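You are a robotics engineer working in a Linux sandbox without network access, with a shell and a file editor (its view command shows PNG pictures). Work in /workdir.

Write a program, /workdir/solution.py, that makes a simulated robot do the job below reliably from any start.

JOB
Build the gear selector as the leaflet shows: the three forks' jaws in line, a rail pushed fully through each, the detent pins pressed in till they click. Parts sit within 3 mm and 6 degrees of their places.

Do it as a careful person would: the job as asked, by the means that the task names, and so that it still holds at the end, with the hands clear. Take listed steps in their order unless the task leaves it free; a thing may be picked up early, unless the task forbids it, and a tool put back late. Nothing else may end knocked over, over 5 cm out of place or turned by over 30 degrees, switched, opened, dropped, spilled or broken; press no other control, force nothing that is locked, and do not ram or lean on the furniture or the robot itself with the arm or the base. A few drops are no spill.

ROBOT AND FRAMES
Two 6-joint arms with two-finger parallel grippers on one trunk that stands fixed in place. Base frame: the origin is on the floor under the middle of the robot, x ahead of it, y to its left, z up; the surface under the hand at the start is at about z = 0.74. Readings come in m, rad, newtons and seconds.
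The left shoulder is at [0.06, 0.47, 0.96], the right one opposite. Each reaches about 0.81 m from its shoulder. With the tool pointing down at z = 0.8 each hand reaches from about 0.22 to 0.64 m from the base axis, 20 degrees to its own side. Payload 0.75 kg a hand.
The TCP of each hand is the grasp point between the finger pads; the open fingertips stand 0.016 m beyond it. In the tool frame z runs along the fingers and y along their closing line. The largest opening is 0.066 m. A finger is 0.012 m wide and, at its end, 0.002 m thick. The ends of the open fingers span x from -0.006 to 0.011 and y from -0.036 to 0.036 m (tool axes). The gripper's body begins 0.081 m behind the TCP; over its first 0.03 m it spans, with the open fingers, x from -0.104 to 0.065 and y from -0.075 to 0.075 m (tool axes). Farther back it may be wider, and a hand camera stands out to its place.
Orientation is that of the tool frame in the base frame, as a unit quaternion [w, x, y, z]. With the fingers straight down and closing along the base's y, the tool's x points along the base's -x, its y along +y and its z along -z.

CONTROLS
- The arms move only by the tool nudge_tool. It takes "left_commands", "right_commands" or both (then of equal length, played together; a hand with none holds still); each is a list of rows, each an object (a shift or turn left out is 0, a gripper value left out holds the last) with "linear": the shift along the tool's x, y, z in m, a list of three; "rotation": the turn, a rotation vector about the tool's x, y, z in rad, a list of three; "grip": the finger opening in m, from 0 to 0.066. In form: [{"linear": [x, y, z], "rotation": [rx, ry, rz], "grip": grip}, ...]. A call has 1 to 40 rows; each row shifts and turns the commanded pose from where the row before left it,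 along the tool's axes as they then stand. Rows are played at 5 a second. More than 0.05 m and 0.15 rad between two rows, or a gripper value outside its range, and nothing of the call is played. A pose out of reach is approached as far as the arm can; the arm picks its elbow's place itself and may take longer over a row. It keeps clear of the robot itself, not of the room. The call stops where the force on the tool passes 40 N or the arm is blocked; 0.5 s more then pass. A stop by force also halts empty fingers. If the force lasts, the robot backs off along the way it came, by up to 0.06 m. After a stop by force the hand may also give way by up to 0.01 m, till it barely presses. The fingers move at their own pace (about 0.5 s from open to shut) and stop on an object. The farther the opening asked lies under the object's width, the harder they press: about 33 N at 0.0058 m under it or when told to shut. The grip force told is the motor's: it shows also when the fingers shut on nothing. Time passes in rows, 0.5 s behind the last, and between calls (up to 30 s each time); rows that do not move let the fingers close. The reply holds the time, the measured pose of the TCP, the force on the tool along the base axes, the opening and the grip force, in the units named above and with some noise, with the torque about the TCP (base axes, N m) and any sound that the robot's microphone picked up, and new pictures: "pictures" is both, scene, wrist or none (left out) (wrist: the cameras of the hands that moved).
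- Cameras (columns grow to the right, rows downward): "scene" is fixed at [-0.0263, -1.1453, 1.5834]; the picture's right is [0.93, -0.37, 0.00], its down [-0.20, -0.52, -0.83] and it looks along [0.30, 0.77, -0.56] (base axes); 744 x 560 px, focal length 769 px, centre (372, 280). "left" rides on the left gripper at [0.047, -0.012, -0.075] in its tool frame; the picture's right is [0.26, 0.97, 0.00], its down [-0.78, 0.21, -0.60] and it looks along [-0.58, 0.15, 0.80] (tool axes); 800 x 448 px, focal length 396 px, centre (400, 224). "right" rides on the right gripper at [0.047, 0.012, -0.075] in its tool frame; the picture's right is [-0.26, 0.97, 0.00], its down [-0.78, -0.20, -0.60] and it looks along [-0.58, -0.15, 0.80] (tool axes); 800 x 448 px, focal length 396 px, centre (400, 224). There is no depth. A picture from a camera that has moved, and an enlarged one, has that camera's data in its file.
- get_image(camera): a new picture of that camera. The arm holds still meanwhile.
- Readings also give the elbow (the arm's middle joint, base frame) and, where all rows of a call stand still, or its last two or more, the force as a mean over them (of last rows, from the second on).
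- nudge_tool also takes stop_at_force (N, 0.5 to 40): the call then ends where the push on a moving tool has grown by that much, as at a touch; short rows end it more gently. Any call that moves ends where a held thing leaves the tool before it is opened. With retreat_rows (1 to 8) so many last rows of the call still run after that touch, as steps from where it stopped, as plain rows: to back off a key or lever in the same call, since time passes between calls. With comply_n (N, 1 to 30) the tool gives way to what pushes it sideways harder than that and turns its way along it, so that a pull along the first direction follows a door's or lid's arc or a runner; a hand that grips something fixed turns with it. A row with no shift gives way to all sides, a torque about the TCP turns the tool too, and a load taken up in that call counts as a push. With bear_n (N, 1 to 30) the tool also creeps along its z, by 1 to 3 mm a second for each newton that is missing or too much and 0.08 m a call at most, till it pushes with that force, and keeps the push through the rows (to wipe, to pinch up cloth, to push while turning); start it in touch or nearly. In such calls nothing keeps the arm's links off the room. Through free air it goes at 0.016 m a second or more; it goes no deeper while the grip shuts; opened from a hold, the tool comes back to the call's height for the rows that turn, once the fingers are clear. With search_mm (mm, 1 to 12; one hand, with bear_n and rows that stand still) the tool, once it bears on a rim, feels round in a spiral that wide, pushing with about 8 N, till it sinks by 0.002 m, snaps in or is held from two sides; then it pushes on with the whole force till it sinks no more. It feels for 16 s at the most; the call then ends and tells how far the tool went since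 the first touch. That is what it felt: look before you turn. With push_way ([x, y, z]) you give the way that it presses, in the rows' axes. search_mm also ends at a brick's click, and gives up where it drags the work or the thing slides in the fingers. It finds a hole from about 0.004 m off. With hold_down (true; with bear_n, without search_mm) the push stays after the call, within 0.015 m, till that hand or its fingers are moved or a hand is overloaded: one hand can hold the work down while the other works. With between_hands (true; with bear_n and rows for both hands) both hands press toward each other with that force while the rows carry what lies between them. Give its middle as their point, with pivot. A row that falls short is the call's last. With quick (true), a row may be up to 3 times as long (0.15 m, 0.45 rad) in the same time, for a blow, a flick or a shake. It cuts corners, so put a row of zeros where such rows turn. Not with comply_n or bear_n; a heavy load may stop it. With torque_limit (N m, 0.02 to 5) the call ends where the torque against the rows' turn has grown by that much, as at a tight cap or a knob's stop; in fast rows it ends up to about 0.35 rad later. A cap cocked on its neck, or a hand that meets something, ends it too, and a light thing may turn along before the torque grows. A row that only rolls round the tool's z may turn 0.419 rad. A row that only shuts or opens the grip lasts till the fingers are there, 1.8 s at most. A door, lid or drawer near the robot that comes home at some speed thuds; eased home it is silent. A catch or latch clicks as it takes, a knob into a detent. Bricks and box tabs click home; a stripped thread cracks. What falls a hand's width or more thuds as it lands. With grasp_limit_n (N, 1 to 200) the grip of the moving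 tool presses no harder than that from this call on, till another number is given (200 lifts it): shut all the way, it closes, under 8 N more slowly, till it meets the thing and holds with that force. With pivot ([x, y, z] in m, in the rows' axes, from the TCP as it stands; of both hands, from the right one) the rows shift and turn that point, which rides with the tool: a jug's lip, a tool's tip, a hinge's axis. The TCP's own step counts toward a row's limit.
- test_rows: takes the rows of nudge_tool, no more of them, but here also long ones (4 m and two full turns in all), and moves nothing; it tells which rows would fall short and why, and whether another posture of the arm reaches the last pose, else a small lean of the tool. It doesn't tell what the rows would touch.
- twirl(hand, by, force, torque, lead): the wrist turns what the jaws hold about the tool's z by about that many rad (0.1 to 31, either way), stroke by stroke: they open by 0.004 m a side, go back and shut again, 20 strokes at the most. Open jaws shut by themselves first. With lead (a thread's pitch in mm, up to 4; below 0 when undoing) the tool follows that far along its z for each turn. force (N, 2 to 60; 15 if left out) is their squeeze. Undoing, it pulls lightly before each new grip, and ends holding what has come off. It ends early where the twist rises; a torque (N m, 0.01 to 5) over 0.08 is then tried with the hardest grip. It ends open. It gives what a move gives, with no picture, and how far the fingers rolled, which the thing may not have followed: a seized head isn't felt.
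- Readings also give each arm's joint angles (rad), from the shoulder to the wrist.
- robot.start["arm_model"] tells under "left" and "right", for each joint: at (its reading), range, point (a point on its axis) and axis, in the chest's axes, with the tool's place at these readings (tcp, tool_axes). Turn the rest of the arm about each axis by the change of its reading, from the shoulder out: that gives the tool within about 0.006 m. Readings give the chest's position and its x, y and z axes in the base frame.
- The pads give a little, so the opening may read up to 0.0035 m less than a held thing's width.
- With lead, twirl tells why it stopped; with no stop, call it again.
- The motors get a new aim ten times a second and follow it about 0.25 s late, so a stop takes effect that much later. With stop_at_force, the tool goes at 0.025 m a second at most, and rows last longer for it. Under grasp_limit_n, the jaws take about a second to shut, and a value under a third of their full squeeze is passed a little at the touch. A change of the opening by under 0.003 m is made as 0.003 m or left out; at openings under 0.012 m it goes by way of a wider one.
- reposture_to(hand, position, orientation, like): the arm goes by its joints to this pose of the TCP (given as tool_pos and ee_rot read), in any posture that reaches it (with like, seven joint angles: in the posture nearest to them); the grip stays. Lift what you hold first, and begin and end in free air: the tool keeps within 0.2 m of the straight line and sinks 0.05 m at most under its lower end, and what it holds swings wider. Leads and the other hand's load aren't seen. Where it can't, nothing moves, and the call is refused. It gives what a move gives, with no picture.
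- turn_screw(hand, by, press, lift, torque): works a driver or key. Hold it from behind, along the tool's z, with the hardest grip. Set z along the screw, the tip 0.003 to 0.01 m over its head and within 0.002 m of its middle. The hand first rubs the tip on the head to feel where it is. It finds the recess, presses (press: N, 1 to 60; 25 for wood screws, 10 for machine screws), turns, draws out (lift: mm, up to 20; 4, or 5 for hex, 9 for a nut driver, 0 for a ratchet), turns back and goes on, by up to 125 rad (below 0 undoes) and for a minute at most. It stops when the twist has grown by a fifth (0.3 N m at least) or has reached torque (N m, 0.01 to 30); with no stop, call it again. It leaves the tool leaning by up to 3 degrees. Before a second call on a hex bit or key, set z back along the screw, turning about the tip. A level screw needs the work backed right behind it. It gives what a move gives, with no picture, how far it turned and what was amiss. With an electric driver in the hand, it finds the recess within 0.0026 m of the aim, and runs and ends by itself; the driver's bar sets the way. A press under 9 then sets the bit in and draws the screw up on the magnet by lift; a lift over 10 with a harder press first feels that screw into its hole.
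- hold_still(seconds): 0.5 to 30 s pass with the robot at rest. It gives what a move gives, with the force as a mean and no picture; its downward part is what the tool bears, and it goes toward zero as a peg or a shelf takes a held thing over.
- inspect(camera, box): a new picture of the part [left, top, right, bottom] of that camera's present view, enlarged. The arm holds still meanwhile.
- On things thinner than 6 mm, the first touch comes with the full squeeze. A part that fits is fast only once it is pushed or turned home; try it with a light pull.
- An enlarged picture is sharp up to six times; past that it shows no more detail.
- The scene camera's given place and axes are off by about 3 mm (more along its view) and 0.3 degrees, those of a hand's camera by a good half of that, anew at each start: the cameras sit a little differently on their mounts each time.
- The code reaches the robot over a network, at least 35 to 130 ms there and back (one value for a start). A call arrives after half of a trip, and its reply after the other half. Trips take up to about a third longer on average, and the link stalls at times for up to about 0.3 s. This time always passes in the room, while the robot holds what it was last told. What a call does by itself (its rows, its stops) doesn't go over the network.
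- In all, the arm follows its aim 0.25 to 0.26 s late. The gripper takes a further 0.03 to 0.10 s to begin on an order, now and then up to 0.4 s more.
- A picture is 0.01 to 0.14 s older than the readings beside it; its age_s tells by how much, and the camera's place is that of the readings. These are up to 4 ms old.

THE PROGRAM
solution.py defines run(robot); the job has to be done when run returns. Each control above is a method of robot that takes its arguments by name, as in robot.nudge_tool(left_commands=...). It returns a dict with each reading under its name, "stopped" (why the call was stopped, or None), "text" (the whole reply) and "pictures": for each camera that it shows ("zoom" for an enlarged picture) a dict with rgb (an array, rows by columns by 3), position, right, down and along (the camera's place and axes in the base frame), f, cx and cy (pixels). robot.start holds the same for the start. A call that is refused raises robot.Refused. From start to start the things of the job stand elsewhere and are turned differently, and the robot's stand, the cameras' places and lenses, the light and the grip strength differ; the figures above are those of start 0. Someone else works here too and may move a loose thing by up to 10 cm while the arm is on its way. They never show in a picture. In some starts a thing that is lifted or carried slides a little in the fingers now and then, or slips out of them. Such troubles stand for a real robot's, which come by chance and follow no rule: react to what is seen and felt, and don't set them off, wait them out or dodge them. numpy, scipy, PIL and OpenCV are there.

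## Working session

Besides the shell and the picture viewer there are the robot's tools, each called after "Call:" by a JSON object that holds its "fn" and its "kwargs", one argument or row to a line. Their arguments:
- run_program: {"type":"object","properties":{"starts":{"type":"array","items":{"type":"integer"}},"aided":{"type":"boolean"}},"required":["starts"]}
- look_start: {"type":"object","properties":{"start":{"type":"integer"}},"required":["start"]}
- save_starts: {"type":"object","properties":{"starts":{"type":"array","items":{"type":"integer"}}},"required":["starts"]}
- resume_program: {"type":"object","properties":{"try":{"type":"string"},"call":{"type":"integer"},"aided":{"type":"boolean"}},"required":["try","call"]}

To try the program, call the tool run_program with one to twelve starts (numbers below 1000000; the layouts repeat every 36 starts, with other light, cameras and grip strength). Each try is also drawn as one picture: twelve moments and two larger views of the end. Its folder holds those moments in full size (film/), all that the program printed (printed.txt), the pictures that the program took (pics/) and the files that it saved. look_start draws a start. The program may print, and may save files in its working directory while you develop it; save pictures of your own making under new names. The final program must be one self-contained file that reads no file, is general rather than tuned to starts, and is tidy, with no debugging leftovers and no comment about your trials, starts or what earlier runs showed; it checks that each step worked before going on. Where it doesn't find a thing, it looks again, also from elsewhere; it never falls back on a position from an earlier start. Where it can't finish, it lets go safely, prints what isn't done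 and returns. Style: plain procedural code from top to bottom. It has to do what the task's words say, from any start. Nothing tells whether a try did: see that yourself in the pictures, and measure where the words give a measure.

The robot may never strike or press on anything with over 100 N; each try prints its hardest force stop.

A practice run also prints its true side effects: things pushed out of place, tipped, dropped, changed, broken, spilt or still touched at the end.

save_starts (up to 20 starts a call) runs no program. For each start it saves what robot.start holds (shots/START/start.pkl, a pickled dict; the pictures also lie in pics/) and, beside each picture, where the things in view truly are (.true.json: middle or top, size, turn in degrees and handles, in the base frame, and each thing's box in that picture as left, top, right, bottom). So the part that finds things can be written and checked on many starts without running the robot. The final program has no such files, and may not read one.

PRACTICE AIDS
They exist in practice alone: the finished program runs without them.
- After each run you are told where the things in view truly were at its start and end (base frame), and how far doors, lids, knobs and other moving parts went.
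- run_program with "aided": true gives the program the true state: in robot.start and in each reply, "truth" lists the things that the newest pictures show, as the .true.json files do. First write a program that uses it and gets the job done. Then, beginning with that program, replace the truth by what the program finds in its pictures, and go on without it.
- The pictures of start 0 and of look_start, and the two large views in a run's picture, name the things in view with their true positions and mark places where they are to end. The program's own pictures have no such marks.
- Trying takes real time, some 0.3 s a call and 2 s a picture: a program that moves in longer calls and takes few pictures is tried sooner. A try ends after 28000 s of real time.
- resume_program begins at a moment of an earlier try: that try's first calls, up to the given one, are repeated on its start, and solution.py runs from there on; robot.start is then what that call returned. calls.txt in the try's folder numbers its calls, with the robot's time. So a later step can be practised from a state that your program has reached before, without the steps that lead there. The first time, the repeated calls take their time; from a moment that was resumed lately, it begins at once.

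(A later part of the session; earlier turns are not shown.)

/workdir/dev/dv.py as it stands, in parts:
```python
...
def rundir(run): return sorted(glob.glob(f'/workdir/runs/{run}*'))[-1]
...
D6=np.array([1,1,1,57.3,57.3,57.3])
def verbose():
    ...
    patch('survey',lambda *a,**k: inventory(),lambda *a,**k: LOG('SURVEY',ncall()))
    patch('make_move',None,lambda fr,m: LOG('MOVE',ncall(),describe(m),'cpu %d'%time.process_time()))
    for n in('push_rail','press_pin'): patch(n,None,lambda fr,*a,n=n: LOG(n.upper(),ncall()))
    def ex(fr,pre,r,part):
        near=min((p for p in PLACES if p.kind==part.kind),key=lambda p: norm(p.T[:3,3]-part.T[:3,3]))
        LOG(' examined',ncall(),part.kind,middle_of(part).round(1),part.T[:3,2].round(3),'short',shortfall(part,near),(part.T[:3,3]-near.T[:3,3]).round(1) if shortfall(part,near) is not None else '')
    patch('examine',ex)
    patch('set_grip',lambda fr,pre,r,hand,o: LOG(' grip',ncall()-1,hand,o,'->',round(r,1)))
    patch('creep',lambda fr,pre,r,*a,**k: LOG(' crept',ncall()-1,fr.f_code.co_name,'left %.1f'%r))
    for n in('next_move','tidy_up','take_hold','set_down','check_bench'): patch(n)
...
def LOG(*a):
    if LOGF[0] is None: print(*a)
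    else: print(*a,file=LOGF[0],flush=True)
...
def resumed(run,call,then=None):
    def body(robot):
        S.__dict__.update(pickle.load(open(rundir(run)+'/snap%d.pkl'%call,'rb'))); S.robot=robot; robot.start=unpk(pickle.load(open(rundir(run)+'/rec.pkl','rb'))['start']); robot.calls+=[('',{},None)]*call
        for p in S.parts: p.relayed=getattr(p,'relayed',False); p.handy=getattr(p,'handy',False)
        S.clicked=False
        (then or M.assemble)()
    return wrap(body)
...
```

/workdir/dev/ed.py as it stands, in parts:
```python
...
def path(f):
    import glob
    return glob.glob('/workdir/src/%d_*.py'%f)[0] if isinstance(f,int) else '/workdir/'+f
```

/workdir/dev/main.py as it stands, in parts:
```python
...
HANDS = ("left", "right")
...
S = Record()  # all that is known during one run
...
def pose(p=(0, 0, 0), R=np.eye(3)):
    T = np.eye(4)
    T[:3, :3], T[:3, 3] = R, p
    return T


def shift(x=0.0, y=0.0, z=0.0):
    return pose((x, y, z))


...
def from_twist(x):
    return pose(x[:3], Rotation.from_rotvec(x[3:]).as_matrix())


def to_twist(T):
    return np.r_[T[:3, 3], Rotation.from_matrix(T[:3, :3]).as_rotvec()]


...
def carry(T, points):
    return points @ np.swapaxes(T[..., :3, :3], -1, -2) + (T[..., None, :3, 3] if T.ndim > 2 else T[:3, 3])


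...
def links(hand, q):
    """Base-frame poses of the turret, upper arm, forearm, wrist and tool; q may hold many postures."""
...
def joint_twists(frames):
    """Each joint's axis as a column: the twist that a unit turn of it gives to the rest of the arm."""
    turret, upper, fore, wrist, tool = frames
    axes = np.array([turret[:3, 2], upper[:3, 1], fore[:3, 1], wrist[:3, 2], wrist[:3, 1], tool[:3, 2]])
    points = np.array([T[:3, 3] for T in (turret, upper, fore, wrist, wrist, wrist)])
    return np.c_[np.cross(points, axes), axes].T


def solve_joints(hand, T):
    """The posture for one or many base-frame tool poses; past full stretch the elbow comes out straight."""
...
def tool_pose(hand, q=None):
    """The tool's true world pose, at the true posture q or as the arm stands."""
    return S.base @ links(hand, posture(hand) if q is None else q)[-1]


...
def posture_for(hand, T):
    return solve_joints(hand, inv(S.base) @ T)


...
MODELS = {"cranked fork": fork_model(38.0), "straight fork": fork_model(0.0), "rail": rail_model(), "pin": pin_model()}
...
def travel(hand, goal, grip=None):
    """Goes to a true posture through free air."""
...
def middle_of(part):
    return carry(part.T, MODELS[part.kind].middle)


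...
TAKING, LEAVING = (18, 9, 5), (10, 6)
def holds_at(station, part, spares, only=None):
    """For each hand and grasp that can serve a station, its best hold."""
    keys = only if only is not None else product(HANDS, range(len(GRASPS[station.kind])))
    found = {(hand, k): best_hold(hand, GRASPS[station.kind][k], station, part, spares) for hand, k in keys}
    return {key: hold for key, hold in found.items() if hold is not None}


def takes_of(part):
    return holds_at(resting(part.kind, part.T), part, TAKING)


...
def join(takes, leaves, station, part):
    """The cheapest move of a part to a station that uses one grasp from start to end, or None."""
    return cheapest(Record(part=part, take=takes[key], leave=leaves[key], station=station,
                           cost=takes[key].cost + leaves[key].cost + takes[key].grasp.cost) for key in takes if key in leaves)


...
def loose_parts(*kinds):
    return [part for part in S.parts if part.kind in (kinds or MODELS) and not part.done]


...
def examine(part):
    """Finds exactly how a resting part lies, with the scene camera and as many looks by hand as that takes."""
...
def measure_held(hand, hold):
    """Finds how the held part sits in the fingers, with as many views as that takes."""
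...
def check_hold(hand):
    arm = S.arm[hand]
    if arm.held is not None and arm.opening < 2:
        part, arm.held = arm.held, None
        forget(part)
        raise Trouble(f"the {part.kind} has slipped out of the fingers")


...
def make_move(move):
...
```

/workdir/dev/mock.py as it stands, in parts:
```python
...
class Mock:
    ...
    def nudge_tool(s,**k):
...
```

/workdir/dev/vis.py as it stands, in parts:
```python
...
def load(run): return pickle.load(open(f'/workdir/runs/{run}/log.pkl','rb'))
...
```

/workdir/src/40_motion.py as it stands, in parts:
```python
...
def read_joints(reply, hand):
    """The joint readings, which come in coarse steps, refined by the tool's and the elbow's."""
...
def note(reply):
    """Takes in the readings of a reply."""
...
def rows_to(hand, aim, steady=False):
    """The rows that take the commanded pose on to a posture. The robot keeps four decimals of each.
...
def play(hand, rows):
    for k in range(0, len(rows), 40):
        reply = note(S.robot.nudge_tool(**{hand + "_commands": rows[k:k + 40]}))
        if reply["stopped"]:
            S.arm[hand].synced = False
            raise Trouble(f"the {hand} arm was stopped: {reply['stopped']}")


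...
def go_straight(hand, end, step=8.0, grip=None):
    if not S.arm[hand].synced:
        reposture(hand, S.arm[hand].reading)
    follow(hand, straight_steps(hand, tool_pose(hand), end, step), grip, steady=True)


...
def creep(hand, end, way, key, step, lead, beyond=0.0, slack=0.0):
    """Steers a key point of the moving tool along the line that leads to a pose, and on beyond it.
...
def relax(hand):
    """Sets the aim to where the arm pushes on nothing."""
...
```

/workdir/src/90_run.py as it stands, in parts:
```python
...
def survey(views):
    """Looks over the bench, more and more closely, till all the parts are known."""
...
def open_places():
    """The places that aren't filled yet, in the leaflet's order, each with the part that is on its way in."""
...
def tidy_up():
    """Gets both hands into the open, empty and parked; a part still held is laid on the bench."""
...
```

```bash
cd /workdir; export OMP_NUM_THREADS=1 OPENBLAS_NUM_THREADS=1; cat > dev/t51.py <<'E'
from dv import *
run=sys.argv[1]; spans=[tuple(map(int,a.split('-'))) for a in sys.argv[2:]]
d=pickle.load(open(rundir(run)+'/rec.pkl','rb')); cmd={}
sn=sorted(glob.glob(rundir(run)+'/snap*.pkl'),key=lambda f:int(f.split('snap')[-1][:-4]))
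first=next(i for i,c in enumerate(d['calls']) if c[0])
if first:
    st=pickle.load(open(sn[0],'rb')) if int(sn[0].split('snap')[-1][:-4])>=first else None
    k0=int(sn[0].split('snap')[-1][:-4])
for i,(name,k,r) in enumerate(d['calls']):
    if first and i==k0: cmd={h:st['arm'][h].command for h in HANDS}
    if not isinstance(r,dict): continue
    if name=='reposture_to':
        w,x,y,z=k['orientation']; cmd[k['hand']]=pose(np.array(k['position'])*1e3,Rotation.from_quat([x,y,z,w]).as_matrix())
    if name=='nudge_tool':
        for h in HANDS:
            if h+'_commands' in k and h in cmd:
                for row in k[h+'_commands']:
                    cmd[h]=cmd[h]@from_twist(np.r_[np.array(row.get('linear',[0,0,0]))*1e3,row.get('rotation',[0,0,0])])
                if not any(a<=i<=b for a,b in spans): continue
                q=read_joints(r,h); fr=links(h,q); F=np.array(r[h+'_ft_force']); Mo=np.array(r[h+'_torque'])
                tau=np.r_[F/1000,np.cross(fr[-1][:3,3],F)/1000+Mo]@joint_twists(fr); aim=solve_joints(h,cmd[h])
                f=lambda v,p='%6.0f':''.join(p%x for x in v)
                print(i,'q',f(q*1e3),' lag',f((q-aim)*1e3,'%4.0f'),' tau',f(tau,'%5.1f'),' F',f(F,'%4.0f'),' dp',f(fr[-1][:3,3]-cmd[h][:3,3],'%5.1f'))
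E
python dev/t51.py 026 1226-1245 1311-1330
```

```text
1226 q   -808   903   845    38  1030 -1637  lag    7  16 -21  -6  15   6  tau  -0.3 -2.0 -1.4 -0.0 -0.4  0.0  F    1  -2   3  dp   2.9  1.7 -3.3
1227 q   -809   904   860    38  1017 -1639  lag    8  17 -17  -7  13   6  tau   0.0 -1.3 -1.2  0.1 -0.5  0.0  F    2  -2   2  dp   2.6  2.5 -5.4
1228 q   -809   903   868    38  1010 -1641  lag    8  12 -11  -8  11   5  tau   0.1 -1.6 -1.2  0.1 -0.4  0.0  F    2  -1   2  dp   2.2  3.1 -4.4
1229 q   -810   908   867    39  1004 -1641  lag    8  11 -11  -7  11   7  tau   0.1 -1.2 -0.4 -0.0  0.3 -0.0  F   -1   1   2  dp   2.4  3.0 -3.7
1230 q   -809   913   868    38  1000 -1641  lag    9  13 -15  -8  15   7  tau   0.3 -1.1 -0.0  0.1  0.6 -0.0  F   -2   2   3  dp   2.6  3.2 -3.9
1231 q   -810   915   873    38   990 -1642  lag    8  11 -12  -9  11   7  tau   0.2 -0.8  0.3 -0.0  0.6 -0.0  F   -2   3   2  dp   2.4  2.8 -3.5
1232 q   -812   918   877    38   985 -1644  lag    6  10 -12  -9  13   5  tau  -0.0 -0.5  0.2 -0.0  0.5 -0.0  F   -2   2   2  dp   1.6  2.2 -3.1
1233 q   -812   919   878    38   979 -1644  lag    5   9 -13  -9  12   4  tau   0.2 -2.2 -1.6  0.0 -0.4 -0.0  F    2  -1   3  dp   1.4  1.3 -2.0
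1234 q   -812   919   884    39   974 -1644  lag    4  10 -12  -8  10   3  tau   0.3 -1.6 -1.2  0.1 -0.4 -0.0  F    2  -1   2  dp   0.9  1.1 -3.0
1235 q   -811   920   885    38   973 -1642  lag    3  10 -10  -8   9   3  tau  -0.3 -1.3 -0.2 -0.1  0.4 -0.0  F   -2   1   3  dp   0.4  0.9 -3.5
1236 q   -811   921   885    38   969 -1642  lag    3   9 -12  -8  10   3  tau   0.6 -2.0 -1.2  0.2 -0.2  0.0  F    1  -0   3  dp   0.7  0.6 -2.3
1237 q   -811   921   887    40   965 -1643  lag    4   8 -12  -6   9   3  tau   0.9 -3.1 -1.8  0.2 -0.3 -0.0  F    2   0   5  dp   1.1  0.6 -1.4
1238 q   -811   922   888    40   964 -1643  lag    3   7 -12  -6  10   3  tau   0.1 -3.9 -2.2  0.0 -0.3 -0.0  F    0  -0   6  dp   1.1  0.6 -1.0
1239 q   -811   922   888    39   963 -1642  lag    4   7 -13  -7  11   4  tau   0.0 -3.8 -2.2  0.0 -0.4 -0.0  F    1  -1   6  dp   1.3  0.6 -0.3
1240 q   -811   922   888    39   962 -1642  lag    4   6 -14  -7  12   4  tau  -0.3 -4.2 -1.9 -0.1  0.0 -0.0  F   -2   1   7  dp   1.4  0.6  0.5
1241 q   -810   925   887    40   962 -1642  lag    4  -4 -18  -5   9   4  tau   0.2 -5.3 -2.2 -0.0  0.2 -0.1  F   -3   3   9  dp   3.7 -1.3  8.2
1242 q   -810   931   883    40   965 -1642  lag    4 -12 -25  -5   7   4  tau  -0.0 -7.3 -2.7 -0.0  0.4 -0.0  F   -6   6  13  dp   6.0 -3.7 15.9
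1243 q   -812   939   880    42   969 -1644  lag    3 -19 -32  -2   3   2  tau   0.7 -9.8 -4.9  0.2 -0.6 -0.0  F   -2   3  16  dp   8.4 -6.9 23.3
1244 q   -811   936   887    42   962 -1645  lag    3  20 -16  -5  12   1  tau  -0.1 -4.2 -2.0 -0.0 -0.1 -0.0  F   -2   1   7  dp   0.5  1.5 -7.9
1245 q   -811   893   812    42  1077 -1646  lag    6  61  -7  -2   9  -2  tau  -0.1  2.7  1.4 -0.1 -0.0 -0.0  F    0  -0  -5  dp  -0.4  5.5-36.9
1311 q  -1084   784  1551  1824   737   806  lag    8   1   2  -8  -9   8  tau   0.9 -0.8 -0.1 -0.0  0.3  0.0  F    0   2   2  dp   2.7  3.5 -3.2
1312 q  -1086   786  1553  1831   740   792  lag    8   0  -3 -10 -10   8  tau   0.7 -1.1 -0.7  0.1  0.2 -0.0  F    2   0   2  dp   3.2  2.4 -1.5
1313 q  -1087   794  1558  1843   743   778  lag    7   4  -3  -8  -9   7  tau   0.6 -1.1 -1.0  0.2  0.1 -0.0  F    2  -1   2  dp   2.7  2.0 -3.1
1314 q  -1088   794  1564  1855   743   770  lag    5   2   1   4  -2  -7  tau  -0.5 -1.0 -0.8  0.2  0.1 -0.1  F   -0  -1   1  dp   1.8  1.7 -1.3
1315 q  -1087   801  1565  1860   744   763  lag    4   2   2   2  -2  -5  tau   0.1 -0.7 -0.3 -0.0  0.3 -0.0  F   -0   0   1  dp   1.2  1.8 -1.7
1316 q  -1088   811  1564  1866   744   756  lag    2   5   4   1  -3  -4  tau   0.3 -1.3  0.2 -0.1  0.6  0.0  F   -2   4   3  dp   0.1  2.1 -4.5
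1317 q  -1088   813  1564  1870   743   752  lag    1   2   8   4  -2  -8  tau   0.0 -1.3 -0.2 -0.0  0.4 -0.0  F   -2   2   3  dp  -0.9  2.1 -3.9
1318 q  -1086   818  1563  1871   744   752  lag    1   4  10   2  -0  -7  tau   0.6 -0.8  1.0 -0.4  0.9 -0.0  F   -4   6   3  dp  -1.1  3.1 -5.6
1319 q  -1083   819  1555  1864   739   763  lag    3   3   7  -2  -4   1  tau   0.6 -0.9  1.1 -0.4  1.0  0.0  F   -4   6   3  dp  -0.1  3.1 -5.1
1320 q  -1083   820  1554  1862   738   763  lag    4  -0   6  -7  -6   6  tau   0.1 -0.6  0.4 -0.2  0.4 -0.0  F   -2   3   2  dp   0.4  3.2 -3.4
1321 q  -1084   826  1553  1864   738   759  lag    3   1   6  -8  -8   7  tau   0.0 -1.9  0.8 -0.3  0.9 -0.0  F   -6   6   5  dp  -0.3  2.8 -4.4
1322 q  -1084   828  1550  1864   738   759  lag    3  -2   5 -12  -9  12  tau   1.0 -2.1  2.0 -0.7  1.4  0.1  F   -8  12   7  dp  -0.1  2.6 -2.8
1323 q  -1084   830  1550  1869   742   752  lag    3  -5   6 -11  -6  10  tau   0.4 -3.3  0.8 -0.4  1.3 -0.0  F   -7  10   8  dp   0.0  2.4 -0.9
1324 q  -1084   832  1548  1873   742   752  lag    3  -8   6 -11  -7  14  tau   0.8 -3.8  0.8 -0.4  1.6  0.0  F   -7  11  10  dp   0.4  2.1  0.9
1325 q  -1079   833  1552  1899   740   733  lag    1   1  -9 -20   5  18  tau  -0.4 -2.8 -0.4  0.0  1.0  0.0  F   -4   4   6  dp   2.1  1.0  1.0
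1326 q  -1086   843  1529  1843   754   764  lag    6  -6   7  -1 -11   1  tau   0.7 -2.3  1.3 -0.5  1.2  0.0  F   -6  10   7  dp   1.0  2.0 -0.4
1327 q  -1075   841  1547  1919   737   730  lag    3  10 -13 -13  10  20  tau  -1.3 -4.2 -1.7  0.5  1.1  0.0  F   -4   1   8  dp   3.5  1.3 -1.0
1328 q  -1077   841  1541  1893   739   735  lag   10   1  -1  10  -9  -3  tau   1.6 -2.2 -1.1  0.3  0.8 -0.0  F    2   2   4  dp   3.9  1.7 -0.6
1329 q  -1078   841  1541  1892   744   728  lag   13   1  -8   4 -10   1  tau   1.2 -2.5 -2.8  0.7  0.3  0.0  F    6  -4   3  dp   6.2  1.3  1.5
1330 q  -1079   842  1543  1898   747   720  lag   16  -1 -13   6 -12   3  tau   1.5 -2.8 -3.4  0.8  0.3 -0.0  F    8  -5   3  dp   8.3  0.9  3.6
```

```bash
cd /workdir; cat > dev/x1.py <<'E'
from dv import *
import dv
COMPLIANCE=np.array([5,4.5,6,10,5,10])*1e-3
def lean2(hand,key,force):
    arm=S.arm[hand]; frames=links(hand,arm.reading)
    more=np.clip(force-arm.force,-5,5)*0.7/1000
    torques=np.r_[more,np.cross(carry(frames[-1],key),more)]@joint_twists(frames)
    play(hand,rows_to(hand,arm.aim-COMPLIANCE*torques)+[{}])
def where(hand,end,key,way):
    d=carry(tool_pose(hand),key)-carry(end,key); left=-d@way
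    return left,(d+left*way)[:2].round(1)
def trials(hold,station):
    hand,arm=hold.hand,S.arm[hold.hand]; part=arm.held; way=station.way; start=station.run-hold.grasp.short
    travel(hand,posture_for(hand,pose(-start*way)@hold.T@part.grasp))
    offs=[(0,0),(1.5,0),(-1.5,0),(0,1.5),(0,-1.5)]
    for off,method in product(offs,METHODS):
        check_hold(hand); g0=part.grasp
        M.measure_held(hand,hold)
        LOG('SLIP',(to_twist(inv(part.grasp)[...].copy()@g0)*0).round(1) if 0 else (to_twist(inv(g0)@part.grasp)*D6).round(1),'total',(to_twist(inv(hold.grasp.T)@part.grasp)*D6).round(1))
        true_end=hold.T@part.grasp; end=shift(*off)@true_end; key=carry(inv(part.grasp),MODELS['pin'].key); entry=8.0
        for out in (start,start-6): go_straight(hand,pose(-out*way)@end)
        M.creep(hand,pose(-(entry+2.5)*way)@end,way,key,3.0,9.0)
        left=M.creep(hand,end,way,key,2.0,2.5,0,0.8)
        LOG('TRIAL',method,off,'first',*where(hand,true_end,key,way))
        if left>1.5:
            if method=='A':
                r=M.note(S.robot.nudge_tool(**{hand+'_commands':[{},{},{}]},bear_n=10,search_mm=3,push_way=list(tool_pose(hand)[:3,:3].T@way)))
                arm.synced=False
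                LOG('   native',r['stopped'],'|',r['text'][:400].replace('\n',' ; ') if 0 else [l for l in r['text'].split('\n') if not l.startswith(('left_','right_','chest','t:'))],r['t'])
            else:
                amp={'B':4,'C':0}[method]
                for k in range(14):
                    lean2(hand,key,min(8+k,14)*Z+amp*np.array([np.cos(1.75*k),np.sin(1.75*k),0]))
                    l,s=where(hand,true_end,key,way); LOG('      lean',k,'left %.1f'%l,s,arm.force.round())
                    if l<1.5: break
        LOG('RESULT',method,off,'left %.1f'%where(hand,true_end,key,way)[0],where(hand,true_end,key,way)[1],arm.force.round())
        relax(hand)
        go_straight(hand,shift(z=start-where(hand,true_end,key,way)[0])@tool_pose(hand),3.0)
    raise KeyboardInterrupt
METHODS='ABC'
def experiment():
    M.set_down=trials
    place=open_places()[0][0]
    part=min(loose_parts('pin'),key=lambda p:norm(middle_of(p)[:2]-(95,332)))
    M.examine(part)
    move=join(takes_of(part),holds_at(place,None,LEAVING),place,part)
    try: M.make_move(move)
    except KeyboardInterrupt: pass
E
cat > solution.py <<'E'
import sys; sys.path.insert(0,'/workdir/dev'); import dv, x1
run=dv.resumed('022_start3',1095,x1.experiment)
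E
```

```text
(no output)
```

Call:
{"fn": "resume_program", "kwargs": {
  "try": "022_start3",
  "call": 1095
}}

```text
start 3: the program crashed; ended at 1807 s after 12 calls; force stops 0; side effects: none; picture: runs/027_start3/film.png
truly, at the start (base frame, m): cranked fork middle [0.555, 0.175, 0.799], turned 0.0 degrees; straight fork middle [0.579, -0.082, 0.795], turned 178.0 degrees; cranked fork middle [0.615, 0.175, 0.799], turned 0.0 degrees; shift rail middle [0.558, -0.331, 0.762], turned -90.0 degrees; shift rail middle [0.455, -0.294, 0.747], turned 52.0 degrees; shift rail middle [0.642, -0.332, 0.762], turned 89.0 degrees; detent pin middle [0.37, 0.017, 0.749], turned 107.0 degrees; detent pin middle [0.336, -0.038, 0.749], turned -87.0 degrees; detent pin middle [0.566, 0.275, 0.749], turned 73.0 degrees
truly, at the end (base frame, m): cranked fork middle [0.463, -0.038, 0.815], turned -90.0 degrees; straight fork middle [0.47, -0.08, 0.815], turned -90.0 degrees; cranked fork middle [0.478, -0.122, 0.815], turned 90.0 degrees; shift rail middle [0.47, -0.073, 0.78], turned -90.0 degrees; shift rail middle [0.508, -0.073, 0.78], turned -90.0 degrees; shift rail middle [0.432, -0.073, 0.78], turned -90.0 degrees; detent pin middle [0.37, 0.017, 0.749], turned 107.0 degrees; detent pin middle [0.336, -0.038, 0.749], turned -87.0 degrees; detent pin middle [0.624, 0.247, 0.749], turned 168.0 degrees; leaflet middle [0.839, -0.087, 0.873], turned -85.0 degrees
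Traceback (most recent call last):
  File "/workdir/dev/dv.py", line 117, in run
    try: body(r)
         ~~~~^^^
  File "/workdir/dev/dv.py", line 125, in body
    (then or M.assemble)()
    ~~~~~~~~~~~~~~~~~~~~^^
  File "/workdir/dev/x1.py", line 47, in experiment
    try: M.make_move(move)
         ~~~~~~~~~~~^^^^^^
  File "/workdir/dev/dv.py", line 68, in g
    try: r=f(*a,**k)
           ~^^^^^^^^
  File "/workdir/dev/main.py", line 1813, in make_move
    take_hold(move.part, move.take)
    ~~~~~~~~~^^^^^^^^^^^^^^^^^^^^^^
  File "/workdir/dev/dv.py", line 68, in g
    try: r=f(*a,**k)
           ~^^^^^^^^
  File "/workdir/dev/main.py", line 1725, in take_hold
    refit(part, views, len(views), believe(1.2, 1.2, 1.2, 1.5, 1.5, 1.5))
    ~~~~~^^^^^^^^^^^^^^^^^^^^^^^^^^^^^^^^^^^^^^^^^^^^^^^^^^^^^^^^^^^^^^^^
  File "/workdir/dev/main.py", line 1652, in refit
    raise Trouble(f"the {part.kind} isn't where it was")
main.Trouble: the pin isn't where it was
```

```bash
cd /workdir; cat runs/027_start3/log.txt | tail -20; python - <<'E'
s=open('dev/x1.py').read()
s=s[:s.index('def experiment')]+'''def experiment():
    M.set_down=trials
    place=open_places()[0][0]
    for _ in range(4):
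        try:
            M.tidy_up()
            if S.last_seen is not None: M.survey([])
            part=max(loose_parts('pin'),key=lambda p:middle_of(p)[1])
            M.examine(part)
            move=join(takes_of(part),holds_at(place,None,LEAVING),place,part)
            M.make_move(move)
        except KeyboardInterrupt: return
        except Trouble as e: LOG('trouble',e)
'''
open('dev/x1.py','w').write(s)
E
```

```text
  view call 1096 scene q 0.63 n 2177 corr 0.8mm 0.03deg
  view call 1100 left q 0.61 n 161 corr 1.8mm 0.12deg
  refit 1102 pin q 0.53 n 266 doubt 0.38 [-1.1  0.1 -0.7 -0.4  0.2 -0. ] s0.53 l0.53
  refit 1102 pin q 0.53 n 266 doubt 0.38 [-1.1  0.1 -0.7 -0.4  0.2  0. ] s0.53 l0.53
 examined 1102 pin [ 95.2 331.7   9.5] [ 0.29  0.96 -0.  ] short None 
MOVE 1102 pin l c3.7(0.8+2.9) w18 tilt 24/65 cpu 4
  view call 1105 left q 0.00 n 0 corr 0.0mm 0.00deg
  refit 1107 pin q 0.00 n 128 doubt 1.24 [-0.   0.1  0.  -0.  -0.  -0. ] l0.00
TROUBLE in take_hold 1107 the pin isn't where it was
```

Call:
{"fn": "resume_program", "kwargs": {
  "try": "022_start3",
  "call": 1095
}}

```text
start 3: the program crashed; ended at 1864 s after 40 calls; force stops 0; side effects: none; picture: runs/028_start3/film.png
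truly, at the start (base frame, m): cranked fork middle [0.555, 0.175, 0.799], turned 0.0 degrees; straight fork middle [0.579, -0.082, 0.795], turned 178.0 degrees; cranked fork middle [0.615, 0.175, 0.799], turned 0.0 degrees; shift rail middle [0.558, -0.331, 0.762], turned -90.0 degrees; shift rail middle [0.455, -0.294, 0.747], turned 52.0 degrees; shift rail middle [0.642, -0.332, 0.762], turned 89.0 degrees; detent pin middle [0.37, 0.017, 0.749], turned 107.0 degrees; detent pin middle [0.336, -0.038, 0.749], turned -87.0 degrees; detent pin middle [0.566, 0.275, 0.749], turned 73.0 degrees
truly, at the end (base frame, m): cranked fork middle [0.463, -0.038, 0.815], turned -90.0 degrees; straight fork middle [0.47, -0.08, 0.815], turned -90.0 degrees; cranked fork middle [0.478, -0.122, 0.815], turned 90.0 degrees; shift rail middle [0.47, -0.073, 0.78], turned -90.0 degrees; shift rail middle [0.508, -0.073, 0.78], turned -90.0 degrees; shift rail middle [0.432, -0.073, 0.78], turned -90.0 degrees; detent pin middle [0.37, 0.017, 0.749], turned 107.0 degrees; detent pin middle [0.336, -0.038, 0.749], turned -87.0 degrees; detent pin middle [0.624, 0.247, 0.749], turned 168.0 degrees
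Traceback (most recent call last):
  File "/workdir/dev/dv.py", line 117, in run
    try: body(r)
         ~~~~^^^
  File "/workdir/dev/dv.py", line 125, in body
    (then or M.assemble)()
    ~~~~~~~~~~~~~~~~~~~~^^
  File "/workdir/dev/x1.py", line 51, in experiment
    M.make_move(move)
    ~~~~~~~~~~~^^^^^^
  File "/workdir/dev/dv.py", line 67, in g
    fr=sys._getframe(1); pre=before(fr,*a,**k) if before else None
                             ~~~~~~^^^^^^^^^^^
  File "/workdir/dev/dv.py", line 100, in <lambda>
    patch('make_move',None,lambda fr,m: LOG('MOVE',ncall(),describe(m),'cpu %d'%time.process_time()))
                                                           ~~~~~~~~^^^
  File "/workdir/dev/dv.py", line 202, in describe
    t=m.take.T@m.take.grasp.T; l=m.leave.T@m.leave.grasp.T
      ^^^^^^
AttributeError: 'NoneType' object has no attribute 'take'
```

```bash
cd /workdir; python - <<'E'
s=open('dev/x1.py').read()
s=s.replace("part=max(loose_parts('pin'),key=lambda p:middle_of(p)[1])","part=min(loose_parts('pin'),key=lambda p:middle_of(p)[0])")
s=s.replace("move=join(takes_of(part),holds_at(place,None,LEAVING),place,part)","""takes=takes_of(part); leaves=holds_at(place,None,LEAVING); both=[k for k in takes if k in leaves]
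            LOG([(k,round(takes[k].cost+leaves[k].cost,1),round(np.degrees(np.arccos(-(leaves[k].T@leaves[k].grasp.T)[2,2])))) for k in both])
            k=max(both,key=lambda k:(leaves[k].T@leaves[k].grasp.T)[2,2]-0.03*(takes[k].cost+leaves[k].cost))
            move=join({k:takes[k]},leaves,place,part)""")
open('dev/x1.py','w').write(s)
E
```

```text
(no output)
```

Call:
{"fn": "resume_program", "kwargs": {
  "try": "022_start3",
  "call": 1095
}}

```text
start 3: the program ran to its end; ended at 1985 s after 125 calls; force stops 1, the hardest at 40 N; side effects: none; picture: runs/029_start3/film.png
truly, at the start (base frame, m): cranked fork middle [0.555, 0.175, 0.799], turned 0.0 degrees; straight fork middle [0.579, -0.082, 0.795], turned 178.0 degrees; cranked fork middle [0.615, 0.175, 0.799], turned 0.0 degrees; shift rail middle [0.558, -0.331, 0.762], turned -90.0 degrees; shift rail middle [0.455, -0.294, 0.747], turned 52.0 degrees; shift rail middle [0.642, -0.332, 0.762], turned 89.0 degrees; detent pin middle [0.37, 0.017, 0.749], turned 107.0 degrees; detent pin middle [0.336, -0.038, 0.749], turned -87.0 degrees; detent pin middle [0.566, 0.275, 0.749], turned 73.0 degrees
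truly, at the end (base frame, m): cranked fork middle [0.463, -0.038, 0.815], turned -90.0 degrees; straight fork middle [0.47, -0.08, 0.815], turned -90.0 degrees; cranked fork middle [0.478, -0.122, 0.815], turned 90.0 degrees; shift rail middle [0.47, -0.073, 0.78], turned -90.0 degrees; shift rail middle [0.508, -0.073, 0.78], turned -90.0 degrees; shift rail middle [0.432, -0.073, 0.78], turned -90.0 degrees; detent pin middle [0.351, 0.077, 0.749], turned -163.0 degrees; detent pin middle [0.508, 0.01, 0.804], turned 112.0 degrees; detent pin middle [0.566, 0.275, 0.749], turned 73.0 degrees
```

```bash
cd /workdir; grep -v "view call" runs/029_start3/log.txt | cut -c1-260
```

```text
  refit 1103 pin q 0.55 n 262 doubt 0.46 [ 0.1 -0.2  0.2  0.1 -0.3 -0. ] s0.57 r0.53
  refit 1103 pin q 0.55 n 262 doubt 0.46 [ 0.1 -0.2  0.2  0.1 -0.3  0. ] s0.57 r0.53
  refit 1107 pin q 0.55 n 398 doubt 0.37 [-0.1  0.  -0.1  0.1 -0.4  0. ] s0.58 r0.52 r0.53
  refit 1107 pin q 0.54 n 398 doubt 0.37 [-0.1  0.  -0.1  0.1 -0.4  0. ] s0.58 r0.52 r0.53
 examined 1107 pin [-134.5   25.8    9.6] [ 0.06 -1.    0.01] short None 
[(('left', 13), np.float64(9.4), 55), (('left', 14), np.float64(5.9), 45)]
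MOVE 1107 pin l c9.4(6.4+3.0) w18 tilt 35/54 cpu 6
  refit 1113 pin q 0.45 n 138 doubt 0.85 [ 0.5  0.1  0.  -0.1  1.   0. ] l0.45
    step 1114 behind 0.0 left 34.0 side [ 2.4 -1.4  1. ] rot [-1. -3. -1.] F [-4.  5.  3.] 
    step 1115 behind 0.0 left 29.6 side [ 0.7  0.2 -0.1] rot [ 2.  3. -2.] F [-3.  5.  2.] 
    step 1116 behind 0.0 left 25.1 side [ 0.1  0.8 -0.5] rot [ 2.  2. -1.] F [-3.  6.  3.] 
    step 1117 behind 0.0 left 22.1 side [ 0.7  0.7 -0.5] rot [ 1.  1. -1.] F [-4.  6.  3.] 
    step 1118 behind 0.0 left 18.7 side [-0.7 -0.5  0.3] rot [ 1. -0. -2.] F [-4.  6.  3.] 
    step 1119 behind 0.0 left 14.8 side [-0.1  0.3 -0.2] rot [ 2.  0. -2.] F [-3.  4.  4.] 
    step 1120 behind 0.0 left 10.4 side [-1.4 -0.9  0.6] rot [ 1. -1. -5.] F [-3.  5.  3.] 
    step 1121 behind 0.0 left 6.2 side [-0.8  0.  -0. ] rot [ 3. -0. -4.] F [-4.  5.  2.] 
    step 1122 behind 0.0 left 1.5 side [-0.8  0.3 -0.2] rot [ 3.  1. -3.] F [-3.  5.  4.] 
    step 1123 behind 0.0 left 0.2 side [ 0.6 -0.6  0.4] rot [ 1. -1. -3.] F [-3.  6.  3.] 
    step 1124 behind 0.0 left 0.0 side [ 0.8 -0.8  0.5] rot [ 0. -2. -3.] F [-2.  4.  3.] 
    step 1125 behind 0.0 left -0.3 side [ 0.4 -1.4  1. ] rot [-2. -2. -2.] F [1. 1. 2.] 
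    step 1126 behind 0.0 left -0.3 side [ 0.4 -1.8  1.2] rot [-5. -2. -1.] F [ 2. -2.  2.] 
 crept 1126 take_hold left -0.3
 grip 1127 left 0 -> 16.5
  measure_held 1136 pin q 0.39 n 111 doubt 0.49 [-0.9 -0.2 -1.  -0.1  1.8  0.1] l0.35 s0.43
  measure_held 1140 pin q 0.43 n 177 doubt 0.37 [-0.4 -0.1  0.2 -0.  -0.9  0. ] l0.35 s0.52 r0.43
  measure_held 1144 pin q 0.47 n 249 doubt 0.34 [-0.9  0.1  0.1  0.2  0.1 -0.2] l0.48 s0.51 r0.44 r0.45
SLIP [ 2.2  0.1  0.7 -0.1 -1.1  0.1] total [ 2.2  0.1  0.7 -0.1 -1.1  0.1]
    step 1146 behind 0.0 left 13.1 side [2.6 1.8 0. ] rot [-4.  6.  5.] F [ 3. -1.  2.] 
    step 1147 behind 0.0 left 10.9 side [1.6 1.3 0. ] rot [-1. -5.  4.] F [2. 0. 2.] 
    step 1148 behind 0.0 left 8.3 side [0.8 0.6 0. ] rot [-2. -6.  3.] F [1. 0. 2.] 
    step 1149 behind 0.0 left 2.6 side [-0.3  0.4  0. ] rot [ 1. -2.  4.] F [-1.  2.  3.] 
    step 1150 behind 0.0 left -0.3 side [-0.6  0.5  0. ] rot [ 2. -1.  4.] F [-1.  1.  2.] 
 crept 1150 trials left -0.3
    step 1151 behind 0.0 left 8.9 side [-0.4  0.3  0. ] rot [ 1. -3.  5.] F [-1.  1.  3.] 
    step 1152 behind 0.0 left 6.4 side [-1.2 -0.1  0. ] rot [ 2. -2.  4.] F [-2.  2.  2.] 
    step 1153 behind 0.0 left 5.7 side [-0.2  0.4  0. ] rot [ 2. -3.  6.] F [-2.  3.  4.] 
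    step 1154 behind 1.0 left 4.9 side [-0.1  0.3  0. ] rot [ 1. -4.  6.] F [-3.  4.  4.] 
    step 1155 behind 1.7 left 3.8 side [-0.1  0.3  0. ] rot [ 0. -3.  6.] F [-5.  6.  7.] 
    step 1156 behind 2.1 left 2.8 side [ 0. -0.  0.] rot [-2. -4.  6.] F [-7.  7.  8.] 
 crept 1156 trials left 2.8
TRIAL A (0, 0) first 2.7631813019108833 [ 0. -0.]
   native stopped in row 3 (left hand): it sank and bears again, or is held from two sides; the commanded pose is now the measured one | ["left joints allow a turn about the tool's z of: [1.047, -4.887]", 'the left tool went since the first touch: [0.0004, -0.
RESULT A (0, 0) left -3.4 [ 0.4 -1.3] [-6.  7.  7.]
  measure_held 1166 pin q 0.40 n 39 doubt 1.81 [ 2.2 -0.6 -3.2  0.3  3.4 -0.4] l0.40
  measure_held 1170 pin q 0.36 n 75 doubt 0.57 [  1.5   0.9  -2.5  -0.5 -16.8   0.5] l0.39 r0.33
  measure_held 1174 pin q 0.29 n 115 doubt 0.47 [ 0.2 -0.2  0.4 -0.7 -1.6  0.6] l0.44 r0.34 r0.07
  measure_held 1174 pin q 0.51 n 128 doubt 0.48 [-3.5  0.2  9.6 -0.4  9.2  0.6] l0.42 r0.64 r0.44
  measure_held 1174 pin q 0.50 n 150 doubt 0.50 [-6.2  0.2  9.  -0.3  9.1  0.4] l0.25 r0.67 r0.42
  measure_held 1174 pin q 0.50 n 137 doubt 0.50 [-4.9  0.2  9.3 -0.4  9.1  0.5] l0.27 r0.65 r0.44
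  measure_held 1174 pin q 0.50 n 137 doubt 0.50 [-4.9  0.2  9.3 -0.3  9.2  0.5] l0.27 r0.65 r0.44
  measure_held 1178 pin q 0.56 n 183 doubt 0.39 [-0.1 -0.1  0.2 -0.1 -0.1  0.2] l0.41 r0.63 r0.45 r0.67
SLIP [-0.4 -0.3 -4.3  0.6  4.2 -1. ] total [ 1.9 -0.2 -3.6  0.5  3.1 -0.9]
TROUBLE in make_move 1180 the left arm was stopped: stopped in row 6 (left hand): the force on the tool passed its limit at 40 N (the readings are from after the stop); the commanded pose is now the measured one
trouble the left arm was stopped: stopped in row 6 (left hand): the force on the tool passed its limit at 40 N (the readings are from after the stop); the commanded pose is now the measured one
TROUBLE in tidy_up 1184 the left arm was stopped: stopped in row 7 (left hand): the held thing left the tool; the commanded pose is now the measured one
trouble the left arm was stopped: stopped in row 7 (left hand): the held thing left the tool; the commanded pose is now the measured one
TROUBLE in tidy_up 1184 the pin has slipped out of the fingers
trouble the pin has slipped out of the fingers
SURVEY 1186
part cranked fork [-11.4  21.9  78.8] [-0.  0.  1.] 0.53
part cranked fork [ 11.  -61.8  78.6] [-0.01  0.    1.  ] 0.53
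part straight fork [ -0.5 -19.9  78.8] [-0.01  0.    1.  ] 0.51
part pin [ 95.6 332.3   8.4] [ 0.29  0.96 -0.  ] 0.61
part pin [-98.6  72.8   9.5] [-0.3   0.96 -0.01] 0.59
part rail [-38.6 -13.3  40.4] [0. 1. 0.] 0.56
part rail [ 37.9 -13.6  39.8] [0. 1. 0.] 0.47
part rail [ -0.2 -13.6  40. ] [0. 1. 0.] 0.42
part pin [-117.8  134.7    9.3] [-0.01 -0.99  0.1 ] 0.40
  refit 1199 pin q 0.22 n 267 doubt 0.46 [ 0.4 -0.7 -0.3 -1.2  0.8 -0. ] s0.24 l0.21
  refit 1199 pin q 0.54 n 266 doubt 0.42 [   1.1    2.9   21.3    1.3 -172.4   25.9] s0.56 l0.51
  refit 1203 pin q 0.55 n 393 doubt 0.33 [-0.  -0.  -0.  -0.   0.4 -0. ] s0.55 l0.52 l0.57
  refit 1203 pin q 0.55 n 393 doubt 0.33 [-0.  -0.  -0.  -0.   0.4  0. ] s0.55 l0.51 l0.57
 examined 1203 pin [-117.8  132.8    9.4] [-0.28  0.96  0.  ] short None 
[(('left', 9), np.float64(5.0), 75)]
MOVE 1203 pin l c5.0(1.7+3.4) w18 tilt 16/75 cpu 18
  refit 1207 pin q 0.50 n 117 doubt 0.87 [ 1.1 -0.2  0.1 -0.1  1.1 -0. ] l0.50
    step 1208 behind 0.0 left 36.1 side [1.2 0.4 0.2] rot [-0. -3.  0.] F [ 4. -9. -2.] 
    step 1209 behind 0.1 left 33.4 side [0.4 0.6 0.2] rot [-2. -3.  1.] F [ 4. -9. -1.] 
    step 1210 behind 0.1 left 29.4 side [-0.6  0.4  0.1] rot [-4. -4. -0.] F [ 4. -7. -2.] 
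    step 1211 behind 0.0 left 28.6 side [-0.2  0.  -0. ] rot [-8. -6. -0.] F [ 2. -5. -0.] 
    step 1212 behind 2.9 left 27.6 side [ 1.4 -0.4 -0. ] rot [-14.  -8.   2.] F [ 3. -5. -1.] 
    step 1213 behind 5.4 left 25.5 side [ 1.3 -0.7 -0.1] rot [-18. -10.   1.] F [ 3. -6.  0.] 
    step 1214 behind 6.2 left 21.7 side [ 0.1 -0.1 -0. ] rot [-16. -10.   2.] F [ 3. -6.  1.] 
    step 1215 behind 4.6 left 18.6 side [0.7 0.3 0.1] rot [-19. -11.   2.] F [ 3. -4.  1.] 
    step 1216 behind 3.9 left 16.5 side [0.4 0.4 0.1] rot [-20. -13.   2.] F [ 2. -4.  1.] 
    step 1217 behind 4.7 left 13.1 side [-0.5  0.4  0.1] rot [-23. -14.   2.] F [ 2. -3.  2.] 
    step 1218 behind 3.6 left 11.3 side [0.6 0.3 0.1] rot [-27. -17.   2.] F [ 1. -2.  2.] 
    step 1219 behind 5.0 left 10.6 side [ 0.7 -0.4 -0.1] rot [-31. -19.   3.] F [ 0. -2.  2.] 
 crept 1219 take_hold left 10.6
TROUBLE in take_hold 1220 something is in the way to the pin
trouble something is in the way to the pin
```

```bash
cd /workdir; export OMP_NUM_THREADS=1; python dev/t51.py 029 1204-1220 1150-1184; grep native runs/029_start3/log.txt; cat dev/lg.sh; for r in 019_start16 019_start2 020_start2 022_start3 022_start5 023_start5; do echo == $r; grep -E "MOVE|PUSH|crept.*feed_in|TROUBLE|stir" runs/$r/log.txt | awk '{ if($1=="stir") printf "s"; else if($1=="crept") printf " [%s]",$5; else printf "\n%s",substr($0,1,70)} END{print ""}'; done
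```

```text
   native stopped in row 3 (left hand): it sank and bears again, or is held from two sides; the commanded pose is now the measured one | ["left joints allow a turn about the tool's z of: [1.047, -4.887]", 'the left tool went since the first touch: [0.0004, -0.0007, -0.0062]', 'stopped in row 3 (left hand): it sank and bears again, or is held from two sides; the commanded pose is now the measured one'] 1893.1
#!/bin/bash
# brief log of a run
grep -v "view call\|  step\|measure_held\|  refit\| grip \|take_hold left\|^part" /workdir/runs/$1*/log.txt | cut -c1-${2:-130}
== 019_start16

== 019_start2

== 020_start2

MOVE 107 cra l c2.4(0.4+1.5) w10 tilt 30/29 cpu 160 [-1.7] [0.0]
MOVE 181 str r c2.0(0.3+1.3) w10 tilt 0/0 cpu 165 [-0.5] [0.5]
MOVE 263 cra l RELAY c4.6(0.6+1.4) w10 tilt 30/29 cpu 174 [0.3]
MOVE 326 cra r c2.1(0.3+1.3) w10 tilt 15/14 cpu 178
TROUBLE in follow 343 the right arm was stopped: stopped in row 9 (rig
TROUBLE in tidy_up 343 the cranked fork has slipped out of the fingers
MOVE 375 cra r c2.1(0.3+1.3) w10 tilt 15/14 cpu 183 [-0.6] [6.0] [-0.0] [5.9] [-0.2] [6.9]
TROUBLE in set_down 468 the cranked fork doesn't go in [0.8]
MOVE 511 cra r c2.1(0.3+1.3) w10 tilt 14/14 cpu 192 [0.0] [6.7] [0.3] [6.4] [-1.4] [0.6]
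MOVE 642 rai r c3.2(1.8+1.4) w12 tilt 20/14 cpu 204 [-0.1] [0.3]
PUSH_RAIL 738
TROUBLE in take_hold 752 something is in the way to the rail
PUSH_RAIL 760
TROUBLE in follow 791 the right arm was stopped: stopped in row 2 (rig
PUSH_RAIL 802
TROUBLE in take_hold 806 the rail lies otherwise than planned
PUSH_RAIL 813
TROUBLE in take_hold 825 something is in the way to the rail
PUSH_RAIL 833
TROUBLE in take_hold 845 something is in the way to the rail
== 022_start3

MOVE 72 cra l c2.4(0.4+1.5) w10 tilt 30/29 cpu 84 [-0.2] [0.2]
MOVE 148 str r c2.5(0.6+1.4) w10 tilt 29/29 cpu 90 [-0.2] [6.2]ss [0.5]
MOVE 224 cra l RELAY c5.0(0.6+1.8) w10 tilt 30/29 cpu 97 [-0.7] [1.3]
MOVE 286 cra r c2.1(0.3+1.3) w10 tilt 15/14 cpu 100 [-0.4] [0.3]
MOVE 359 rai r c1.9(0.6+1.4) w12 tilt 14/14 cpu 110 [-0.6] [-0.1]
PUSH_RAIL 452 [-1.2]
MOVE 558 rai r c2.6(0.4+1.3) w12 tilt 15/14 cpu 128
TROUBLE in set_down 575 the right arm was stopped: stopped in row 12 (
TROUBLE in tidy_up 575 the rail has slipped out of the fingers
MOVE 614 rai r c1.6(0.3+1.3) w12 tilt 14/14 cpu 143 [-0.0] [55.8]sssss [47.9] [-0.5] [-1.8]
PUSH_RAIL 816 [-1.2]
MOVE 907 rai r c3.7(1.2+1.7) w12 tilt 15/0 cpu 161 [-0.6] [-1.8]
PUSH_RAIL 1008 [-1.7]
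TROUBLE in plan_move 1095 no way to bring a pin to its place
TROUBLE in plan_move 1101 no way to bring a pin to its place
TROUBLE in plan_move 1107 no way to bring a pin to its place
TROUBLE in plan_move 1113 no way to bring a pin to its place
TROUBLE in plan_move 1119 no way to bring a pin to its place
TROUBLE in plan_move 1125 no way to bring a pin to its place
== 022_start5

MOVE 75 cra l c2.3(0.3+1.5) w10 tilt 15/14 cpu 67 [0.1] [6.5]sss [0.7]
MOVE 152 str l c2.6(0.4+1.7) w10 tilt 29/29 cpu 74 [0.1] [0.6]
MOVE 230 cra l RELAY c4.4(0.4+1.5) w10 tilt 30/29 cpu 84 [-0.1] [0.3]
MOVE 288 cra r c2.0(0.3+1.3) w10 tilt 0/0 cpu 88 [-1.6] [0.7]
MOVE 377 rai r c1.6(0.3+1.3) w12 tilt 14/14 cpu 103 [-0.6] [103.1]sssss [101.7] [0.1] [99.2]sssss [97.3] [101.8]sssss [100.3] [101.5]sssss [99.8] [-0.5]
TROUBLE in examine 664 the straight fork isn't where it was
TROUBLE in examine 678 the cranked fork isn't where it was
TROUBLE in examine 692 the cranked fork isn't where it was
TROUBLE in plan_move 757 no way to bring a cranked fork to its place
TROUBLE in plan_move 763 no way to bring a cranked fork to its place
TROUBLE in plan_move 769 no way to bring a cranked fork to its place
TROUBLE in plan_move 775 no way to bring a cranked fork to its place
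TROUBLE in plan_move 781 no way to bring a cranked fork to its place
== 023_start5
Traceback (most recent call last):
  File "/workdir/dev/t51.py", line 7, in <module>
    st=pickle.load(open(sn[0],'rb')) if int(sn[0].split('snap')[-1][:-4])>=first else None
                                            ~~^^^
IndexError: list index out of range
```

```bash
cd /workdir; export OMP_NUM_THREADS=1; python - <<'E'
s=open('dev/t51.py').read()
a=s.index('if first:'); b=s.index('for i,(name')
s=s[:a]+'''if first:
    st=pickle.load(open(sorted(glob.glob('/workdir/runs/*%s/snap%d.pkl'%(rundir(run).split('_')[-1],first)))[0],'rb')); k0=first
'''+s[b:]
open('dev/t51.py','w').write(s)
E
python dev/t51.py 029 1204-1220 1150-1184
```

```text
1150 q   -611   850  1326 -1312   677  1792  lag    6   8  -4   8   7  -6  tau  -0.3 -0.8 -0.2 -0.0  0.4  0.0  F   -1   1   2  dp   1.0  2.5 -3.8
1151 q   -611   853  1327 -1318   675  1798  lag    5   6  -3   7   6  -5  tau  -0.1 -1.8 -0.7 -0.2  0.5  0.0  F   -1   1   3  dp   1.1  2.3 -3.2
1152 q   -612   858  1326 -1321   674  1803  lag    4   7  -3   8   6  -6  tau  -0.6 -1.0  0.0  0.0  0.7  0.0  F   -2   2   2  dp   0.4  1.9 -3.7
1153 q   -611   859  1326 -1324   672  1806  lag    5   4  -3   9   4  -8  tau  -0.1 -1.7 -0.2 -0.1  0.6  0.0  F   -2   3   4  dp   1.1  2.3 -2.4
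1154 q   -611   861  1326 -1329   672  1812  lag    5   2  -2   9   5  -8  tau   0.2 -1.8 -0.1  0.0  0.6  0.1  F   -3   4   4  dp   1.2  2.2 -1.4
1155 q   -611   864  1326 -1332   672  1815  lag    5   1  -2  10   6 -10  tau   0.5 -3.0 -0.1  0.0  0.9  0.0  F   -5   6   7  dp   1.1  2.2 -0.5
1156 q   -611   867  1325 -1339   672  1822  lag    5  -0  -2   7   7  -9  tau   0.2 -3.4  0.2  0.1  1.2 -0.0  F   -7   7   8  dp   1.2  2.0  0.4
1157 q   -607   888  1319 -1381   684  1866  lag    9  21  -8 -35  19  35  tau   0.3 -2.8  0.3  0.0  1.0 -0.0  F   -6   7   7  dp   1.5  1.1 -6.0
1159 q   -607   888  1319 -1377   685  1861  lag    0  28   5   8  -0  -5  tau  -0.9  1.3  1.0  0.2  0.1 -0.0  F   -2  -0  -2  dp  -4.6  3.5-20.1
1160 q   -608   870  1322 -1308   678  1770  lag   -2 102  -5  -2 -26   5  tau   0.7  7.7 -2.5 -0.5 -4.4  0.1  F   23 -23 -20  dp  -4.1  6.2-62.2
1166 q    653   576  1323   705   756  1758  lag   -8  70  -7   8   6 -10  tau  -1.1  0.4 -2.2  0.3 -1.6  0.1  F    9   7  -1  dp   3.3 -2.2-39.5
1170 q    501   687  1241   953   869  2264  lag   -1  32   3   1  -2 -16  tau   1.3  0.0  1.3 -0.3  1.0 -0.1  F   -6  -2   0  dp  -0.8 -0.9-20.5
1174 q    738   519  1336   251   791  2163  lag   -9  69  -8   6  10  -5  tau  -0.4  0.7 -2.0  0.1 -1.5  0.0  F    8   7  -1  dp   2.9 -2.6-38.1
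1178 q   -616   858  1277 -1108   687  1567  lag    1 106   2  -7 -21  11  tau   0.8  8.4 -0.4  0.2 -3.6  0.1  F   18 -17 -19  dp  -5.0  7.2-66.2
1179 q   -617   855  1283 -1115   681  1576  lag    1  92  -8   5 -22  -2  tau  -1.3  1.4  0.5  0.0  0.2  0.0  F    0  -3  -2  dp  -1.9  6.3-55.4
1180 q   -737  -984  2348  -142  1204   166  lag  165  25  -3-139   3 169  tau  -0.3 -0.4 -2.1 -0.4 -1.2  0.1  F    2  -4   4  dp   6.5 -0.1 -1.8
1183 q   -656   813  1337 -1072   677  1161  lag  330  38 -93-197  922675  tau  -0.3  0.5  1.0  0.2  0.5 -0.0  F   -3   2   0  dp 161.2 78.2 24.0
1207 q  -1045   895  1067   225  1384   126  lag   -0  45  -4   2   6   3  tau  -0.7 -0.4 -2.7  0.0 -2.2  0.0  F    6 -10  -2  dp  -3.3  6.1-22.1
1208 q  -1045   895  1075   225  1372   126  lag    0  43  -5   1   5   6  tau  -1.0 -0.4 -2.3 -0.1 -1.8  0.1  F    4  -9  -2  dp  -2.8  5.7-20.7
1209 q  -1045   894  1086   225  1361   124  lag    1  40  -4   1   7   7  tau  -0.8 -1.1 -2.7  0.0 -1.8  0.0  F    4  -9  -1  dp  -2.9  5.8-19.4
1210 q  -1045   894  1100   225  1344   121  lag   -0  37   3   0   1   7  tau  -0.3 -0.1 -1.9  0.1 -1.5  0.0  F    4  -7  -2  dp  -3.6  6.0-19.4
1211 q  -1044   893  1105   225  1337   120  lag   -1  31   1  -0   3   6  tau  -0.4 -0.5 -1.4  0.0 -0.9  0.0  F    2  -5  -0  dp  -3.7  5.0-16.3
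1212 q  -1042   894  1107   225  1328   120  lag    0  29  -4  -1   5   7  tau  -0.2 -0.5 -1.5  0.1 -1.0  0.0  F    3  -5  -1  dp  -2.3  3.8-13.4
1213 q  -1041   893  1115   225  1316   119  lag    0  27  -8  -2   6   9  tau  -0.5 -1.1 -1.9  0.1 -1.0  0.0  F    3  -6   0  dp  -1.7  2.7-11.8
1214 q  -1041   893  1128   227  1304   115  lag   -0  27  -8  -1   7   8  tau  -0.4 -1.4 -2.0  0.0 -1.0 -0.0  F    3  -6   1  dp  -2.1  2.8-11.5
1215 q  -1039   893  1137   227  1292   115  lag    1  24  -7  -2   5   9  tau   0.1 -1.2 -1.6  0.2 -0.7  0.0  F    3  -4   1  dp  -1.5  2.9-10.5
1216 q  -1039   893  1145   229  1283   113  lag    0  20  -7  -1   7   9  tau  -0.4 -1.0 -1.5 -0.0 -0.7  0.0  F    2  -4   1  dp  -1.5  2.6 -8.6
1217 q  -1039   893  1157   229  1267   111  lag   -0  16  -0  -2   3   9  tau   0.1 -1.3 -1.4  0.2 -0.4  0.0  F    2  -3   2  dp  -2.2  2.7 -8.0
1218 q  -1037   893  1162   230  1257   110  lag   -0  11   1  -1   1   8  tau  -0.2 -1.2 -0.9  0.0 -0.1  0.0  F    1  -2   2  dp  -1.5  2.1 -5.8
1219 q  -1037   894  1164   230  1251   108  lag   -1   7  -4  -2   6   9  tau  -0.3 -1.3 -0.9 -0.0 -0.0 -0.0  F    0  -2   2  dp  -1.3  0.7 -2.7
```

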